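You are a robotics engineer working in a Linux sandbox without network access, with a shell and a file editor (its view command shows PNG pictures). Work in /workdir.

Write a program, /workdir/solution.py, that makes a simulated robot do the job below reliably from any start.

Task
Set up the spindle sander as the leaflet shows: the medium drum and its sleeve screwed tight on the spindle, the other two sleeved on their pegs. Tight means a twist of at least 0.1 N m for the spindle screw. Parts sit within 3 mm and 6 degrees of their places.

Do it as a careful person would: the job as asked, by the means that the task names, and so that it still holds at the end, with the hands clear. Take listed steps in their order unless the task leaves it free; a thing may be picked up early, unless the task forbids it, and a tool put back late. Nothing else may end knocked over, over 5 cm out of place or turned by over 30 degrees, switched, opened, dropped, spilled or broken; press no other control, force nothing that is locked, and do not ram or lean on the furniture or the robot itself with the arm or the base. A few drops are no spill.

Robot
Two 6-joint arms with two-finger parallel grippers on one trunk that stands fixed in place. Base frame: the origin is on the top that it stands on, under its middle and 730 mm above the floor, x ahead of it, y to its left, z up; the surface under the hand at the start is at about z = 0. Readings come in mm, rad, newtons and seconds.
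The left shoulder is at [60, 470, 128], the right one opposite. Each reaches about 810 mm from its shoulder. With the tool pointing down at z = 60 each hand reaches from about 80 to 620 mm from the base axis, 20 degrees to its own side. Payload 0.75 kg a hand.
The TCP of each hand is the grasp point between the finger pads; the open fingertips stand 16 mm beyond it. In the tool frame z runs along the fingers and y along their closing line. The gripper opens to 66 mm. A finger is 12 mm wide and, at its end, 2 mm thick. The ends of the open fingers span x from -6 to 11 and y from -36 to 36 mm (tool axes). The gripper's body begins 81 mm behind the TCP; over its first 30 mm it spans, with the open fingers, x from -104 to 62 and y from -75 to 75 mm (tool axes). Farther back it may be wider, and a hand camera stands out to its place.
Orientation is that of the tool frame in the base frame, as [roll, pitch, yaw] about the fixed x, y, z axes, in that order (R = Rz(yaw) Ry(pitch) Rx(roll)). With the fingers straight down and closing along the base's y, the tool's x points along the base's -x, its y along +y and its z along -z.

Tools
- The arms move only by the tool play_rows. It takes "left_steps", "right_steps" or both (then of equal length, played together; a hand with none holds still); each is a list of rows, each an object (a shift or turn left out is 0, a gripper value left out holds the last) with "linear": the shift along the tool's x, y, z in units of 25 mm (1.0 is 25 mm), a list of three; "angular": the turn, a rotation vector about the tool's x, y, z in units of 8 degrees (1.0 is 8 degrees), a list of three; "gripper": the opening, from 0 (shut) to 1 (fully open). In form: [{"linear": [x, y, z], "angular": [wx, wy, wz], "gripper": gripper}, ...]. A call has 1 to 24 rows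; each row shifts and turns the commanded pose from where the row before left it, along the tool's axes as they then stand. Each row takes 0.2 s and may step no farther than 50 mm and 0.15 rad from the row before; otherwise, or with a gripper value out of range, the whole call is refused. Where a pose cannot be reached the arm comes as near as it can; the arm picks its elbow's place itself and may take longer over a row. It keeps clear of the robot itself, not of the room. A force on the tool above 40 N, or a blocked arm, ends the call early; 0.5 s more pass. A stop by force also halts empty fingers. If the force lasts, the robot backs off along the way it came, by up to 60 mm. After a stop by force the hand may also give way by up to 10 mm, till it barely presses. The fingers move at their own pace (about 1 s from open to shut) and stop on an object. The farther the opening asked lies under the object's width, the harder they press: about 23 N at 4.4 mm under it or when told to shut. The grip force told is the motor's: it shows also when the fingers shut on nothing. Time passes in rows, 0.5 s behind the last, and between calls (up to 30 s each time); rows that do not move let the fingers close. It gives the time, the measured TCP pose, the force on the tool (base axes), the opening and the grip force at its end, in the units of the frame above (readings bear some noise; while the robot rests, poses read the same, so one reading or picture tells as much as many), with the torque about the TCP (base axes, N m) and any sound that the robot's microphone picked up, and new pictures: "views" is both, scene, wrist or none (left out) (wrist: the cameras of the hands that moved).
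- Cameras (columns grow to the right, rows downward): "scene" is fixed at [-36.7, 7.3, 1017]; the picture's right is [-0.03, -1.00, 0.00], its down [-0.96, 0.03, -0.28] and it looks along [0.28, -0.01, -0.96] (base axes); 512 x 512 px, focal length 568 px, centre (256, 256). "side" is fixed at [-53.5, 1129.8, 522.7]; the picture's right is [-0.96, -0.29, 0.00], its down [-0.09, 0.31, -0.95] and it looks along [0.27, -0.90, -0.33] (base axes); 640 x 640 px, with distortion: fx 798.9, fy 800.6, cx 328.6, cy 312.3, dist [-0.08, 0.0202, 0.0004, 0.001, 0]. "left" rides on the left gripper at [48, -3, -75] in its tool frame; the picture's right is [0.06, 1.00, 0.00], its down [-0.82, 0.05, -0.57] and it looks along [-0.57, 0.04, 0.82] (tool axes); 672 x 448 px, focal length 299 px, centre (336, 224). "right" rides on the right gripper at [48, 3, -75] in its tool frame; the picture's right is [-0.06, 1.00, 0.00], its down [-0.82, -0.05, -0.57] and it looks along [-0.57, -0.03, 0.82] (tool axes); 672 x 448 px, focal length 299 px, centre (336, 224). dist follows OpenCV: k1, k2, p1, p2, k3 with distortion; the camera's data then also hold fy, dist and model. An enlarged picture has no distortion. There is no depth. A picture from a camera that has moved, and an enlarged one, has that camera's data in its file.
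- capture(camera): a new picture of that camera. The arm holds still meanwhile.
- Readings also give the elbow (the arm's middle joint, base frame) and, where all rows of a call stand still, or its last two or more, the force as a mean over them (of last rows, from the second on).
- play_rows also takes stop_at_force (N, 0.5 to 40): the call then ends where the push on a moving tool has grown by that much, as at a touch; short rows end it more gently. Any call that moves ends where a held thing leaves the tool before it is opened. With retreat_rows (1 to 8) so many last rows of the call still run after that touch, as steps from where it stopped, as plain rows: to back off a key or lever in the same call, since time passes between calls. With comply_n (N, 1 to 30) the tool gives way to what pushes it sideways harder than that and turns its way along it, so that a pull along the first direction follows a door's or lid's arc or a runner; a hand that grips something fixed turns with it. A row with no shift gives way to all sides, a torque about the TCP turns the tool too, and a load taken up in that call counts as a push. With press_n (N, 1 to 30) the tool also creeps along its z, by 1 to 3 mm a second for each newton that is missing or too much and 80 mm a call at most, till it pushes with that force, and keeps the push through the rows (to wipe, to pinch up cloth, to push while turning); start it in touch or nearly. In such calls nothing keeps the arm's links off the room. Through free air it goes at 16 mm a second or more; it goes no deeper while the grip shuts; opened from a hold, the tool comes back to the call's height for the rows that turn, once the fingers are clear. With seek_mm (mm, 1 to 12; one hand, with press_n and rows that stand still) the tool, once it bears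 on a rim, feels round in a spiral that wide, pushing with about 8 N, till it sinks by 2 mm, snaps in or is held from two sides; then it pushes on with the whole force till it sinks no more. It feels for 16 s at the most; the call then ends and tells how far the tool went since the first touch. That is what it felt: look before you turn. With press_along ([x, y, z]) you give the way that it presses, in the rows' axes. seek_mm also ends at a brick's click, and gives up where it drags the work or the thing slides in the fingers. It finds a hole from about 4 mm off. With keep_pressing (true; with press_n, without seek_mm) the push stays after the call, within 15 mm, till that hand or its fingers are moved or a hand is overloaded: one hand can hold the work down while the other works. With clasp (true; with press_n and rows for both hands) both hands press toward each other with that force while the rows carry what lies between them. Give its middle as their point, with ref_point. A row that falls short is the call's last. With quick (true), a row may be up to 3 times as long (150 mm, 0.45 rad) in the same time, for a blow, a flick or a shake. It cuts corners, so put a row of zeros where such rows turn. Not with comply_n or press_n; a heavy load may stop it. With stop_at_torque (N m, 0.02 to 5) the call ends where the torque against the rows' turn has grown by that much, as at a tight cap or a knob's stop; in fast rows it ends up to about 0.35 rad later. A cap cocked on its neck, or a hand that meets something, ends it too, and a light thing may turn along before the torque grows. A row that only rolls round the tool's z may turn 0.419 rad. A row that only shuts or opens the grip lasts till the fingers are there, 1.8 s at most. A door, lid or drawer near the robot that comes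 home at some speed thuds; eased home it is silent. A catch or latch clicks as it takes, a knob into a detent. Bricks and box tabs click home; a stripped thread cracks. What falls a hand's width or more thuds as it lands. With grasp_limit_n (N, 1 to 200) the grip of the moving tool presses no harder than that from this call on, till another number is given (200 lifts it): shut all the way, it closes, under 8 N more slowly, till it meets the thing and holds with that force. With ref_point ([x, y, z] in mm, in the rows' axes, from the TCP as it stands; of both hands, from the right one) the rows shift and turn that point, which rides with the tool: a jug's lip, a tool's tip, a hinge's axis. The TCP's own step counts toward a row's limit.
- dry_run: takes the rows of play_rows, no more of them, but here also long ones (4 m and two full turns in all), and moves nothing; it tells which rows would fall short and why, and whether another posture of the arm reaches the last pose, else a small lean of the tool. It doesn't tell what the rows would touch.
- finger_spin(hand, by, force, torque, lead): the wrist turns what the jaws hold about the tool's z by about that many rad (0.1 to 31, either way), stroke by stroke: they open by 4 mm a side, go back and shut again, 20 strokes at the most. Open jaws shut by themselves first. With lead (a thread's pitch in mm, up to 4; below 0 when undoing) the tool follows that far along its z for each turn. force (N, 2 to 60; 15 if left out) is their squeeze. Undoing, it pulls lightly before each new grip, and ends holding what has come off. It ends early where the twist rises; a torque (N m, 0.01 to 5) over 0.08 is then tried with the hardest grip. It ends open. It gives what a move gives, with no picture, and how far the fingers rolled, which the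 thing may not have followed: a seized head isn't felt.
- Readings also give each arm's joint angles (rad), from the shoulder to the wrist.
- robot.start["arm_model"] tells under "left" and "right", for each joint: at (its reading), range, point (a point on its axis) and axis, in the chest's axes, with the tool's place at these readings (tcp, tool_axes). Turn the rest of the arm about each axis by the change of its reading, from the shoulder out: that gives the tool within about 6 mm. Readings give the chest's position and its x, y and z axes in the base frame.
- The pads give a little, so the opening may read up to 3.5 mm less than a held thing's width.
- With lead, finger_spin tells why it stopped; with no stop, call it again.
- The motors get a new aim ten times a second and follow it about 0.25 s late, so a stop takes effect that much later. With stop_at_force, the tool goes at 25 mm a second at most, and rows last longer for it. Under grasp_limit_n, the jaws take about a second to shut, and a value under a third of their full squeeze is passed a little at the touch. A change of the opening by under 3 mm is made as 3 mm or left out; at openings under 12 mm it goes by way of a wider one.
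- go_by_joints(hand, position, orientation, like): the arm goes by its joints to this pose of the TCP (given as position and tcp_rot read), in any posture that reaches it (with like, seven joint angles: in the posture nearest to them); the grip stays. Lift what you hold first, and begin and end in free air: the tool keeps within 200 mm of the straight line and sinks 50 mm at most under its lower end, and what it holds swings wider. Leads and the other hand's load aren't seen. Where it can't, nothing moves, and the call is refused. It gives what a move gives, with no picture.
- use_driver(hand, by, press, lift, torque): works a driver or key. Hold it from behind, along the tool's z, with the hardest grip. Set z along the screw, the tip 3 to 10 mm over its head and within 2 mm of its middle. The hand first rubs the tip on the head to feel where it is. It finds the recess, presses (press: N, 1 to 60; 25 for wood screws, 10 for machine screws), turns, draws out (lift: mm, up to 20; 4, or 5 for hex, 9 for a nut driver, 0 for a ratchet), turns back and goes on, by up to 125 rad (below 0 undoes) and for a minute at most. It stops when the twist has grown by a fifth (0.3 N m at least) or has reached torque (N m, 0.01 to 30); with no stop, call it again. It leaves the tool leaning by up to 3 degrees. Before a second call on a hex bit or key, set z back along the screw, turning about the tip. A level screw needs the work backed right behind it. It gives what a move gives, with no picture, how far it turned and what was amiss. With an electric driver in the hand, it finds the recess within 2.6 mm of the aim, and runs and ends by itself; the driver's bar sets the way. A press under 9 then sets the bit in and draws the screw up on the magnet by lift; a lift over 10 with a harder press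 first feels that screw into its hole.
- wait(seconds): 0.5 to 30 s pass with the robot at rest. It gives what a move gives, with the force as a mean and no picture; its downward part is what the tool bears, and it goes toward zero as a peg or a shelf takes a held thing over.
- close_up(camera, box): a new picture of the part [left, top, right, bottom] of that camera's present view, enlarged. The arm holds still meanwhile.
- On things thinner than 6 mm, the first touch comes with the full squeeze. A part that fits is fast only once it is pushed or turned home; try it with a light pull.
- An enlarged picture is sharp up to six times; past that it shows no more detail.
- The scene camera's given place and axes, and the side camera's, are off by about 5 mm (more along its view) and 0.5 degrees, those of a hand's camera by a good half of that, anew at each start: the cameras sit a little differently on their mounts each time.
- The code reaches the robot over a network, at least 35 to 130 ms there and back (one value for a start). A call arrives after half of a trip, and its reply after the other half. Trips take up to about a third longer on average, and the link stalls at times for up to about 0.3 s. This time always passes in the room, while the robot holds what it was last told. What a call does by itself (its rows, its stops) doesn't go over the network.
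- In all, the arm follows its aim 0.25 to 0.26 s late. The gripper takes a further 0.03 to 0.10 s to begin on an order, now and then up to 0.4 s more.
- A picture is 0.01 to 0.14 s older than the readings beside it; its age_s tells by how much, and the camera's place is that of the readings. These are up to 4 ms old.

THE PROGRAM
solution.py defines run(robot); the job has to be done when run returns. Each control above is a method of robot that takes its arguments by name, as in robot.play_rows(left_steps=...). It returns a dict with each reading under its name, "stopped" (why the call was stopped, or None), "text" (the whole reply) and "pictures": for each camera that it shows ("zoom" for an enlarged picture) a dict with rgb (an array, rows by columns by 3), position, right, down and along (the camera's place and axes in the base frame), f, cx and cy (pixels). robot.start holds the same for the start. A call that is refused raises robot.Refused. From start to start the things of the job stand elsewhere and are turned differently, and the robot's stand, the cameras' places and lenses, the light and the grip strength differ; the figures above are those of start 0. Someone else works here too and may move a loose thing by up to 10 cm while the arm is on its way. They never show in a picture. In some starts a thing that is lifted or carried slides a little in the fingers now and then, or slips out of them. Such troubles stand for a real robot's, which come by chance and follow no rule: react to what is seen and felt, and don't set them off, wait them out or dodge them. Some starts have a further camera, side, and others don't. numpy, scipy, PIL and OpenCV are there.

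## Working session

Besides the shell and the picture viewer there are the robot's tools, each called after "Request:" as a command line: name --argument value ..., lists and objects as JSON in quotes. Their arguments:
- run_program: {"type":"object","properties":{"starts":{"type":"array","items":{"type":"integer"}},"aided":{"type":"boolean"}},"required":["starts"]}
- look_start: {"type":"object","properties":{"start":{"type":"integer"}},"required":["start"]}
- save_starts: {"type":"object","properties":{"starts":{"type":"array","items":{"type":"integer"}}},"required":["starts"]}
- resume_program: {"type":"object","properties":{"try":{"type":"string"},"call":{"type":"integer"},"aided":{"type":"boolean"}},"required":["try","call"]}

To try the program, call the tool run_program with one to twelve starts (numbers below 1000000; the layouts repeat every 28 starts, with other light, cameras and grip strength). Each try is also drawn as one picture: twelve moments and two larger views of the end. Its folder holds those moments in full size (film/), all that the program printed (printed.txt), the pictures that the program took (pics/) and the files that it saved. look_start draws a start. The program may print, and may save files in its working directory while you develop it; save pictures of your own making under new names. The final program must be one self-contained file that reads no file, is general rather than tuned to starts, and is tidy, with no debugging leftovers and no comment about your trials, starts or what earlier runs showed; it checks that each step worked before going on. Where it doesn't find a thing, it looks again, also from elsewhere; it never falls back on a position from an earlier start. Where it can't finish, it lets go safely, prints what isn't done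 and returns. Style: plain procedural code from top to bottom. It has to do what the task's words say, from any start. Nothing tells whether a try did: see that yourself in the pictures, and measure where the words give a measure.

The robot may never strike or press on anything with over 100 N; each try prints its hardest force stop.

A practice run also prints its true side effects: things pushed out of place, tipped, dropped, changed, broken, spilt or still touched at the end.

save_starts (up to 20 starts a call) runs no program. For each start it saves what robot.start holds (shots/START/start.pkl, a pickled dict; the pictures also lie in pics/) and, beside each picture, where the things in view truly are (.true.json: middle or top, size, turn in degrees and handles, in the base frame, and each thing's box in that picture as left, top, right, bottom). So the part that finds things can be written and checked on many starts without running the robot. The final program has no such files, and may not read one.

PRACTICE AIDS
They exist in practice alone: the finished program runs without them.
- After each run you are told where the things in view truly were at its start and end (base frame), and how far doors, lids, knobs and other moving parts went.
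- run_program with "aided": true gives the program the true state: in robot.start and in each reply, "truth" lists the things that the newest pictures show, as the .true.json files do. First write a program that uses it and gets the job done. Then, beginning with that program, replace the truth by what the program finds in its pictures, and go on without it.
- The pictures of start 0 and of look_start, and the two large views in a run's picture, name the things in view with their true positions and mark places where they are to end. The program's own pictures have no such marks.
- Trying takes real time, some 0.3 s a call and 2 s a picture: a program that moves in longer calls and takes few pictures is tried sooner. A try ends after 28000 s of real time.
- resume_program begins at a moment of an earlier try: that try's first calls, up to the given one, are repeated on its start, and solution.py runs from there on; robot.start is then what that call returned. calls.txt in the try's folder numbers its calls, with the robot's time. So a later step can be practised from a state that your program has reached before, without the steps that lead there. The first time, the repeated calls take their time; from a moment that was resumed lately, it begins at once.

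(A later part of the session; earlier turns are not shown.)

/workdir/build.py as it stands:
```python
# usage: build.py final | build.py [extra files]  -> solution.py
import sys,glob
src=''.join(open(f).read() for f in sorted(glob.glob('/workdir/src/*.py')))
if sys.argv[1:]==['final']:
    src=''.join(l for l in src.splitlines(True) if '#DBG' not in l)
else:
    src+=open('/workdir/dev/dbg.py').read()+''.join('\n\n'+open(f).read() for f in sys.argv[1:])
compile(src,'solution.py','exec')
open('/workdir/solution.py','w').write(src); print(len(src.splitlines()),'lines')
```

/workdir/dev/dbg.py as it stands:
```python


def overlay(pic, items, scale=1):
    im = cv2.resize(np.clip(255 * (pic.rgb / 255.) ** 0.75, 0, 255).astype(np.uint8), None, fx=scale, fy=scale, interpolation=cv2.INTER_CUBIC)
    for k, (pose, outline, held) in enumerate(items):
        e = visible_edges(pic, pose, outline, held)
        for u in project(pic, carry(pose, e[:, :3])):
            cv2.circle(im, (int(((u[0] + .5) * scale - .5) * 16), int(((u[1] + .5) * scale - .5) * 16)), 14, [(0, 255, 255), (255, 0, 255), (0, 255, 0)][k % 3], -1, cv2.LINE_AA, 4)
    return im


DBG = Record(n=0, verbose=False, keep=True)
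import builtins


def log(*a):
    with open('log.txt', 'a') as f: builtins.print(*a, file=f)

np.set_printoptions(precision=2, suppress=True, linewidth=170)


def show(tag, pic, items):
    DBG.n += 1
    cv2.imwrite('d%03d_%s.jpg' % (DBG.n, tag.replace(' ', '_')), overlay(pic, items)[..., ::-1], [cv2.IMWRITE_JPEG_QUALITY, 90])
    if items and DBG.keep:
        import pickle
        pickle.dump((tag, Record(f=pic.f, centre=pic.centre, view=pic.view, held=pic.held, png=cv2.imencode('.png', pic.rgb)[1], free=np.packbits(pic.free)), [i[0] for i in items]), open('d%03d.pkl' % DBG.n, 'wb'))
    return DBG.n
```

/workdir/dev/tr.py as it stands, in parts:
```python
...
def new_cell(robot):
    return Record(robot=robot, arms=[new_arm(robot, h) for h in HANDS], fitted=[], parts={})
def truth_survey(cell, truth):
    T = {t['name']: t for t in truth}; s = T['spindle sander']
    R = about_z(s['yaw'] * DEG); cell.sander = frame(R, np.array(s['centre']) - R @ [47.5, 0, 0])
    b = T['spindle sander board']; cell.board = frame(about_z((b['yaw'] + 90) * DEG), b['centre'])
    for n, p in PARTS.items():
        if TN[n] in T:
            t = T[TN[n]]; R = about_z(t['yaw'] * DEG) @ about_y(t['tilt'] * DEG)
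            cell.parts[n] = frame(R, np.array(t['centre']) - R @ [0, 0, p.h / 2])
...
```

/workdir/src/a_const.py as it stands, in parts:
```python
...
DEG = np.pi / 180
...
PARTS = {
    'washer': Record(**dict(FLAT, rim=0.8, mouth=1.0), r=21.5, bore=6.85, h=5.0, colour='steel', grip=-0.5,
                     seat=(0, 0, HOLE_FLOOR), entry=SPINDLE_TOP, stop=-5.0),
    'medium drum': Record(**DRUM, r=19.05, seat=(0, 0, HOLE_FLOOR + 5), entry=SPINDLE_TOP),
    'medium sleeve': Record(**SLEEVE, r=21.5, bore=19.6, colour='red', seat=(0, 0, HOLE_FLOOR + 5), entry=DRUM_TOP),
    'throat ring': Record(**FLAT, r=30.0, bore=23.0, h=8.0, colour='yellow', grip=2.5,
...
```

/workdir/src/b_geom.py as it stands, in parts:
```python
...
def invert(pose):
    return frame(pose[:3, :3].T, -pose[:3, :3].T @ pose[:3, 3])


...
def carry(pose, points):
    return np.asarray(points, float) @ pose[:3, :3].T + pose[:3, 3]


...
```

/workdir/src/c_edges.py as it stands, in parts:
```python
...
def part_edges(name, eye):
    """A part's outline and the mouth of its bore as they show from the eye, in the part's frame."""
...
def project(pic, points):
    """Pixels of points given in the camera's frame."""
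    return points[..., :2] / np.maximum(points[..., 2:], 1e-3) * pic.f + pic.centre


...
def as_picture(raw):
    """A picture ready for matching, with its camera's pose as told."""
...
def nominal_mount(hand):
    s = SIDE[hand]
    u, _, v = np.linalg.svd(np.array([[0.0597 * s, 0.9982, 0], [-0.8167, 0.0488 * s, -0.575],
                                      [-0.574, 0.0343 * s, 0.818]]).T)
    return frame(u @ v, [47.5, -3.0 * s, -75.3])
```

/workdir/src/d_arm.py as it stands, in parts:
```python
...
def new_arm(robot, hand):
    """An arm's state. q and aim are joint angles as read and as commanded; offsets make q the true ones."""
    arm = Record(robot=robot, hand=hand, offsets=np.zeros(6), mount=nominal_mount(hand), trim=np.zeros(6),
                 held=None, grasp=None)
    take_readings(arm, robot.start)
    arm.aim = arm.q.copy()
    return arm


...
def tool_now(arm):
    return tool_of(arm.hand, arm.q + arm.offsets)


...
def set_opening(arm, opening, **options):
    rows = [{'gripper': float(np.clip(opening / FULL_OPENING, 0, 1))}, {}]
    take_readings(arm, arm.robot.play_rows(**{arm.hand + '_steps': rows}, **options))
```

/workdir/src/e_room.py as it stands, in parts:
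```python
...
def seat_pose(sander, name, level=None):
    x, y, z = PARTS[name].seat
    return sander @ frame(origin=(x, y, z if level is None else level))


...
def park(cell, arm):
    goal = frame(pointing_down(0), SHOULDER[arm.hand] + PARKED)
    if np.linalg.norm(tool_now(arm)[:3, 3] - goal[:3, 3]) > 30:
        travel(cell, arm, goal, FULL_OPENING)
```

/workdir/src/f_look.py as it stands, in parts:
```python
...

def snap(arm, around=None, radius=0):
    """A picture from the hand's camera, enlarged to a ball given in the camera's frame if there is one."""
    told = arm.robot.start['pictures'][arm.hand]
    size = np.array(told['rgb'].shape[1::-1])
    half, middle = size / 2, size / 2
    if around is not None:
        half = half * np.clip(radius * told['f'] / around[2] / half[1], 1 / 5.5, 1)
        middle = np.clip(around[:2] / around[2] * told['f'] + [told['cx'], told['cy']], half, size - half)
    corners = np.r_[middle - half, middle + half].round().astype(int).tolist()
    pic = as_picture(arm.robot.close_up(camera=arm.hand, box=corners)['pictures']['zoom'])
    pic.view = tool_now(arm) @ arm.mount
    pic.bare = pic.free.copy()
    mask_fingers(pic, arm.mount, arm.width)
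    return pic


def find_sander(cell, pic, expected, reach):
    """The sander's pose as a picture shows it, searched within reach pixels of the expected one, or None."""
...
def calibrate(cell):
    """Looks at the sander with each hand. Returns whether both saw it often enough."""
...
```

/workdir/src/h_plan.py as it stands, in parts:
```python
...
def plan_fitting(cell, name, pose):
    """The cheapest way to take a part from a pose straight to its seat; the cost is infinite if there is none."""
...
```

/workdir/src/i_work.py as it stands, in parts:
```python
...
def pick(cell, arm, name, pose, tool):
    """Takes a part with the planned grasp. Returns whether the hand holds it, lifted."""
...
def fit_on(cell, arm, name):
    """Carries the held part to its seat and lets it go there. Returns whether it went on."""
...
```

Request:
run_program --starts '[0]' --aided true

```text
start 0: the program ran to its end; ended at 216 s after 118 calls; force stops 0; side effects: none; picture: runs/014_start0/film.png
truly, at the start (base frame, mm): spindle sander middle [281.0, -39.0, 82.0], turned -89.0 degrees; bottom washer middle [354.0, 155.0, 23.0], turned -89.0 degrees; medium rubber drum middle [425.0, -25.0, 47.0], turned 12.0 degrees; medium sanding sleeve middle [309.0, 324.0, 47.0], turned -42.0 degrees; small rubber drum middle [164.0, -151.0, 47.0], turned 176.0 degrees; small sanding sleeve middle [293.0, -229.0, 47.0], turned 69.0 degrees; large rubber drum middle [180.0, -250.0, 47.0], turned 97.0 degrees; large sanding sleeve middle [416.0, -250.0, 47.0], turned -121.0 degrees; throat ring middle [347.0, 240.0, 26.0], turned -89.0 degrees; clamp disc middle [267.0, -320.0, 17.0], turned 31.0 degrees; spindle screw middle [266.0, 268.0, 16.0],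 turned 11.0 degrees; spindle sander board middle [321.0, -36.0, 12.0], turned -89.0 degrees; electric cross screwdriver middle [424.0, -374.0, 171.0], turned -89.0 degrees; way bar (green end pushed in: it drives in; red: o middle [420.0, -374.0, 120.0], slid to 5.0 (shut -5.0, open 5.0); electric cross screwdriver shaft middle [425.0, -374.0, 67.0], turned to -0.0 degrees (shut 0.0, open 360.0); tool block middle [425.0, -374.0, 47.0], turned -89.0 degrees
truly, at the end (base frame, mm): spindle sander middle [281.0, -39.0, 82.0], turned -89.0 degrees; bottom washer middle [280.0, 9.0, 77.0], turned 29.0 degrees; medium rubber drum middle [281.0, 9.0, 114.0], turned 60.0 degrees; medium sanding sleeve middle [370.0, 303.0, 47.0], turned -43.0 degrees; small rubber drum middle [164.0, -151.0, 47.0], turned 176.0 degrees; small sanding sleeve middle [293.0, -229.0, 47.0], turned 69.0 degrees; large rubber drum middle [180.0, -250.0, 47.0], turned 97.0 degrees; large sanding sleeve middle [416.0, -250.0, 47.0], turned -121.0 degrees; throat ring middle [348.0, 240.0, 26.0], turned -89.0 degrees; clamp disc middle [267.0, -320.0, 17.0], turned 31.0 degrees; spindle screw middle [266.0, 268.0, 16.0], turned 11.0 degrees; electric cross screwdriver middle [424.0, -373.0, 171.0], turned -89.0 degrees; way bar (green end pushed in: it drives in; red: o middle [420.0, -374.0, 120.0], slid to 5.0 (shut -5.0, open 5.0); electric cross screwdriver shaft middle [425.0, -374.0, 67.0], turned to -0.1 degrees (shut 0.0, open 360.0); tool block middle [425.0, -374.0, 47.0], turned -89.0 degrees; spindle sander board middle [321.0, -36.0, 12.0], turned -89.0 degrees
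truly, parts that move: way bar (green end pushed in: it drives in; red: o slides from -5 (shut) to 5 (open) mm: 5 at the start, 5 to 5 on the way, 5 at the end; electric cross screwdriver shaft turns from 0 (shut) to 360 (open) degrees: -0 at the start, -0.1 to -0 on the way, -0.1 at the end
no pick medium sleeve
```

```bash
cd /workdir && ./lg | grep -v "^ sander .* \(1.0\|0.9[0-9]*\) \|^travel"
```

```text
===== washer 1.9 left 0 81.0
 part washer 11 0.76 [354.13 152.1 22.33] [0.13 -2.9 -0.67] [0. 0. 1.]
 part washer 12 0.69 [353.89 152.12 22.85] [-0.24 0.02 0.52] [-0. 0.01 1.]
 pick miss [0.26 -1.45] 2.4
 sink -2.5 4.0 [0.7 -0.3 1.6]
 sink -0.9 2.5 [0. -0.1 2.4]
 sink 0.1 0.7 [-0.5 -0.3 1.1]
 sink 1.1 -0.1 [0.9 0. 1.6]
 at grasp [-1. -0.15 0.12] [0.9 0. 1.6] 96.2
 width -0.8999999999999986 22.7
 held washer 13 0.73 [-0.23 -0.01 -0.51] [0.15 -1.13 0.] y -0.01
 hover [-1.4 -0.15 4.67] [-0.04 -0.17] [2.9 -7.2 1.1]
 hover [-0.76 -0.78 5.02] [-0.08 0.11] [2.9 -6.2 0.3]
 hover [0.69 0.36 6.6] [-0.22 -0.04] [3.6 -5.9 1.7]
 sink -2.5 3.7 [1.9 -6.5 3.9]
 sink -1.0 4.6 [1.9 -5.4 3.3]
 sink 0.8 1.1 [1.6 -5.6 2.2]
 sink 1.8 -0.7 [-0.1 -2.1 0.5]
 entered [0.04 0.05 -6.18] [-0.5 0.02] [-0.1 -2.1 0.5]
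 sink -2.5 10.3 [-0.9 -0.5 1.]
 sink 0.5 6.7 [0. -0.7 0.8]
 sink 3.2 1.4 [-0.2 -1.2 1.4]
 sink 4.2 -0.1 [0.5 -1.6 1.6]
 down -0.1 [0.15 0.48 4.34] [-0.74 -0.14] [0.5 -1.6 1.6]
===== medium drum 2.8 right 15 137.9
 part medium drum 22 0.97 [427.56 -31.42 47.72] [2.56 -6.42 0.72] [0. 0.01 1.]
 part medium drum 23 0.95 [427.77 -31.17 47.9] [0.21 0.25 0.19] [0. 0.01 1.]
 pick miss [0.54 0.56] 2.8
 sink -2.5 4.5 [0.8 0.4 1.8]
 sink -0.7 2.3 [0.1 -0.5 1.]
 sink 0.3 0.4 [-0.7 -1. 1.1]
 at grasp [-0.19 0.27 -0.42] [-0.7 -1. 1.1] 163.9
 width -1.3999999999999986 6.9
 held medium drum 24 0.97 [0.29 0.08 0.92] [0.1 -0.42 -0.] y -0.03
 hover [-0.25 1.37 3.74] [0.04 -0.15] [3.1 6.4 2.2]
 hover [0.17 0.48 3.92] [0.02 0.15] [2.4 5.9 0.4]
 sink -2.5 3.8 [3.6 6.6 2.]
 sink -1.0 2.7 [2.4 6.2 2.2]
 sink 0.1 2.7 [2.7 5. 1.7]
 sink 1.2 2.1 [2.5 6. 0.8]
 sink 2.2 0.7 [2.1 4.3 0.5]
 entered [-0.04 0.59 -5.68] [0.24 0.11] [2.1 4.3 0.5]
 sink -2.5 8.8 [1.9 3.9 0.]
 sink 0.5 6.3 [0.8 3.5 0.]
 sink 3.0 4.9 [-0.9 -1.5 -0.5]
 sink 5.0 3.5 [0. 0.9 2.]
 sink 6.4 1.5 [-2.1 -3.3 4.]
 sink 7.4 1.5 [-1.7 -2.4 7.4]
 down 1.5 [-1.35 1.13 1.46] [0.99 -0.18] [-1.7 -2.4 7.4]
===== medium sleeve 3.1 left 8 199.6
 part medium sleeve 32 0.12 [312.04 339.43 33.58] [3.04 15.43 -13.42] [0. -0. 1.]
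```

```bash
cd /workdir && python3 - <<'E'
p='/workdir/src/d_arm.py'; s=open(p).read()
s=s.replace('''    arm = Record(robot=robot, hand=hand, offsets=np.zeros(6), mount=nominal_mount(hand), trim=np.zeros(6),
                 held=None, grasp=None)''','''    arm = Record(robot=robot, hand=hand, camera=as_picture(robot.start['pictures'][hand]), mount=nominal_mount(hand),
                 offsets=np.zeros(6), trim=np.zeros(6), held=None, grasp=None)''')
open(p,'w').write(s)
p='/workdir/src/f_look.py'; s=open(p).read()
a=s.index("def snap("); b=s.index("    pic.view = tool_now(arm) @ arm.mount")
s=s[:a]+'''def enlarged(robot, camera, whole, around=None, radius=0):
    """A picture free of distortion, enlarged to a ball given in the camera's frame if there is one."""
    size = np.array(whole.free.shape[::-1])
    half, middle = size / 2, size / 2
    if around is not None:
        half = half * np.clip(radius * whole.f / around[2] / half[1], 1 / 5.5, 1)
        middle = np.clip(project(whole, around), half, size - half)
    corners = np.r_[middle - half, middle + half].round().astype(int).tolist()
    return as_picture(robot.close_up(camera=camera, box=corners)['pictures']['zoom'])


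def snap(arm, around=None, radius=0):
    """A picture from the hand's camera with the fingers masked."""
    pic = enlarged(arm.robot, arm.hand, arm.camera, around, radius)
'''+s[b:]
open(p,'w').write(s)
E
cat > dev/x4.py <<'E'
import pickle
class Counter:
    def __init__(s, r): s.r = r; s.n = 0; s.start = r.start; s.Refused = r.Refused
    def __getattr__(s, k):
        def f(**kw):
            s.n += 1; return getattr(s.r, k)(**kw)
        return f
def dump(cell, name):
    pickle.dump((cell.robot.n, Record(**{**vars(cell), 'robot': None, 'arms': [Record(**{**vars(a), 'robot': None}) for a in cell.arms]})), open(name.replace(' ', '_') + '.pkl', 'wb'))
    log('dump', name, 'call', cell.robot.n)
def load(robot, f):
    robot.n, cell = pickle.load(open(f, 'rb')); cell.robot = robot
    for a in cell.arms: a.robot = robot
    return cell
def run(robot):
    robot = Counter(robot)
    if RESUME: cell = load(robot, RESUME)
    else:
        cell = new_cell(robot); truth_survey(cell, robot.start['truth'])
        for arm in cell.arms: park(cell, arm)
        log(calibrate(cell), DBG.t)
    for name in list(PARTS)[:6]:
        if name in cell.fitted: continue
        for k in range(2):
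            plan = plan_fitting(cell, name, cell.parts[name]); arm = plan.arm
            log('=====', name, round(plan.cost, 1), arm.hand, round(plan.lean / DEG))
            for o in cell.arms:
                if o is not arm: park(cell, o)
            if pick(cell, arm, name, plan.pose, plan.tool): break
            park(cell, arm); S = cell.sander; truth_survey(cell, robot.capture(camera='scene')['truth']); cell.sander = S
        else: print('no pick', name); return
        dump(cell, name + ' held')
        if not fit_on(cell, arm, name): print('no fit', name); return
        set_opening(arm, 66); pic = snap(arm); S = find_sander(cell, pic, cell.sander, 20); p = PARTS[name]
        M = invert(pic.view) @ seat_pose(cell.sander if S is None else S, name)
        z = snap(arm, carry(M, [0, 0, p.h * .6]), np.hypot(p.r, p.h / 2) + 6); show('after', z, [(M, lambda e: part_edges(name, e), True)])
        dump(cell, name)
E
echo "RESUME = None" > dev/res.py; python3 build.py dev/tr.py dev/res.py dev/x4.py
```

```text
1174 lines
```

Request:
run_program --starts '[0]' --aided true

```text
start 0: the program crashed; ended at 327 s after 195 calls; force stops 0; side effects: none; picture: runs/015_start0/film.png
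truly, at the start (base frame, mm): spindle sander middle [281.0, -39.0, 82.0], turned -89.0 degrees; bottom washer middle [354.0, 155.0, 23.0], turned -89.0 degrees; medium rubber drum middle [425.0, -25.0, 47.0], turned 12.0 degrees; medium sanding sleeve middle [309.0, 324.0, 47.0], turned -42.0 degrees; small rubber drum middle [164.0, -151.0, 47.0], turned 176.0 degrees; small sanding sleeve middle [293.0, -229.0, 47.0], turned 69.0 degrees; large rubber drum middle [180.0, -250.0, 47.0], turned 97.0 degrees; large sanding sleeve middle [416.0, -250.0, 47.0], turned -121.0 degrees; throat ring middle [347.0, 240.0, 26.0], turned -89.0 degrees; clamp disc middle [267.0, -320.0, 17.0], turned 31.0 degrees; spindle screw middle [266.0, 268.0, 16.0], turned 11.0 degrees; spindle sander board middle [321.0, -36.0, 12.0], turned -89.0 degrees; electric cross screwdriver middle [424.0, -374.0, 171.0], turned -89.0 degrees; way bar (green end pushed in: it drives in; red: o middle [420.0, -374.0, 120.0], slid to 5.0 (shut -5.0, open 5.0); electric cross screwdriver shaft middle [425.0, -374.0, 67.0], turned to -0.0 degrees (shut 0.0, open 360.0); tool block middle [425.0, -374.0, 47.0], turned -89.0 degrees
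truly, at the end (base frame, mm): spindle sander middle [281.0, -39.0, 82.0], turned -89.0 degrees; bottom washer middle [280.0, 9.0, 77.0], turned -61.0 degrees; medium rubber drum middle [281.0, 9.0, 114.0], turned 59.0 degrees; medium sanding sleeve middle [281.0, 10.0, 114.0], turned -76.0 degrees; small rubber drum middle [164.0, -151.0, 47.0], turned 176.0 degrees; small sanding sleeve middle [293.0, -229.0, 47.0], turned 69.0 degrees; large rubber drum middle [180.0, -250.0, 47.0], turned 97.0 degrees; large sanding sleeve middle [416.0, -250.0, 47.0], turned -121.0 degrees; throat ring middle [280.0, 9.0, 78.0], turned -106.0 degrees; clamp disc middle [267.0, -320.0, 17.0], turned 31.0 degrees; spindle screw middle [266.0, 268.0, 16.0], turned 11.0 degrees; electric cross screwdriver middle [424.0, -373.0, 171.0], turned -90.0 degrees; way bar (green end pushed in: it drives in; red: o middle [420.0, -374.0, 120.0], slid to 5.0 (shut -5.0, open 5.0); electric cross screwdriver shaft middle [425.0, -374.0, 67.0], turned to 0.3 degrees (shut 0.0, open 360.0); tool block middle [425.0, -374.0, 47.0], turned -89.0 degrees
truly, parts that move: way bar (green end pushed in: it drives in; red: o slides from -5 (shut) to 5 (open) mm: 5 at the start, 5 to 5 on the way, 5 at the end; electric cross screwdriver shaft turns from 0 (shut) to 360 (open) degrees: -0 at the start, -0.2 to 0.3 on the way, 0.3 at the end
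Traceback (most recent call last):
  File "solution.py", line 1167, in run
    park(cell, arm); S = cell.sander; truth_survey(cell, robot.capture(camera='scene')['truth']); cell.sander = S
                                      ~~~~~~~~~~~~^^^^^^^^^^^^^^^^^^^^^^^^^^^^^^^^^^^^^^^^^^^^^^
  File "solution.py", line 1120, in truth_survey
    b = T['spindle sander board']; cell.board = frame(about_z((b['yaw'] + 90) * DEG), b['centre'])
        ~^^^^^^^^^^^^^^^^^^^^^^^^
KeyError: 'spindle sander board'
```

```bash
cd /workdir && ./lg | sed -n '/== medium sleeve/,$p' | grep -v "^ sander .* \(1.0\|0.9[0-9]*\) \|^travel\|sink"
```

```text
===== medium sleeve 3.1 left 8
 part medium sleeve 32 0.96 [311.87 323. 45.64] [2.87 -1. -1.36] [0. -0.01 1.]
 part medium sleeve 33 0.86 [311.85 322.47 46.11] [-0.02 -0.53 0.46] [0. -0.01 1.]
 pick miss [0.98 0.53] 2.3
 at grasp [-0.73 -1.4 -0.54] [0.3 -0.9 2.] 213.3
 width -1.2000000000000028 6.9
dump medium sleeve held call 120
 held medium sleeve 34 0.88 [0.39 0.09 0.05] [0.07 -1.19 -0.] y 0.03
 hover [-0.66 0.77 5.46] [-0.31 0.03] [3.2 -6.9 3.]
 hover [0.11 -0.96 5.13] [0.22 0.44] [2.7 -6.8 2.4]
 hover [-0.39 -0.53 3.51] [-0.07 0.03] [2.8 -6.9 1.9]
 changed 0.72 2.8
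 held medium sleeve 40 0.64 [-1.6 -0.09 1.] [0.02 0.34 -0.] y -0.08
 entered [-0.6 0.21 -4.74] [-0.47 -0.05] [1.2 -4. 1.9]
 down 2.0 [0.55 -0.01 1.98] [-0.82 -0.11] [-0.3 -1.1 8.5]
dump medium sleeve call 150
===== throat ring 2.8 left 0
 part throat ring 44 0.92 [350.12 238.06 24.29] [3.12 -1.94 -1.71] [0. -0. 1.]
 part throat ring 45 0.93 [349.92 237.7 24.46] [-0.19 -0.36 0.18] [0. -0. 1.]
 pick miss [-0.51 -1.09] 0.9
 at grasp [-0.67 -0.73 0.53] [0.8 -0.6 2.1] 268.5
 width -1.2999999999999972 22.4
dump throat ring held call 162
 held throat ring 46 0.8 [-0.08 0.07 0.01] [0.06 0.03 0.] y 0.07
 hover [0.38 0.5 10.38] [-0.43 -0.4] [2.5 -4.4 1.7]
 entered [-0.67 0.81 -5.34] [0.01 0.] [2.5 -5.7 1.1]
 down 1.8 [-1.18 0.29 8.2] [-0.63 0.01] [-0.4 -1.5 10.1]
dump throat ring call 185
===== clamp disc 5.8 right 0
 part clamp disc 53 0.57 [264.38 -321.84 14.6] [-2.62 -1.84 -2.4] [0. 0. 1.]
 part clamp disc 54 0.5 [264.84 -320.78 15.2] [0.46 1.06 0.6] [0. 0. 1.]
```

```bash
cd /workdir && ls && ls src dev && wc -l src/*.py dev/*.py
```

```text
build.py
chk.py
dev
insp.py
lg
m.py
mont.py
pics
runs
shots
solution.py
src
start0
tab.py
v
dev:
dbg.py
e1.py
e2.py
e3.py
ef.py
g1.pkl
g1.py
g2.pkl
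g2.py
g3.py
g4.py
g5.py
g6.py
g7.py
k.py
lib.py
res.py
tr.py
x1.py
x2.py
x3.py
x4.py

src:
a_const.py
b_geom.py
c_edges.py
d_arm.py
e_room.py
f_look.py
h_plan.py
i_work.py
   81 src/a_const.py
   95 src/b_geom.py
  279 src/c_edges.py
  103 src/d_arm.py
  105 src/e_room.py
  174 src/f_look.py
  107 src/h_plan.py
  139 src/i_work.py
   28 dev/dbg.py
   32 dev/e1.py
   27 dev/e2.py
   37 dev/e3.py
   79 dev/ef.py
   14 dev/g1.py
   22 dev/g2.py
   29 dev/g3.py
   37 dev/g4.py
   26 dev/g5.py
   21 dev/g6.py
   11 dev/g7.py
   51 dev/k.py
    9 dev/lib.py
    1 dev/res.py
   19 dev/tr.py
   15 dev/x1.py
   22 dev/x2.py
    6 dev/x3.py
   37 dev/x4.py
 1606 total
```

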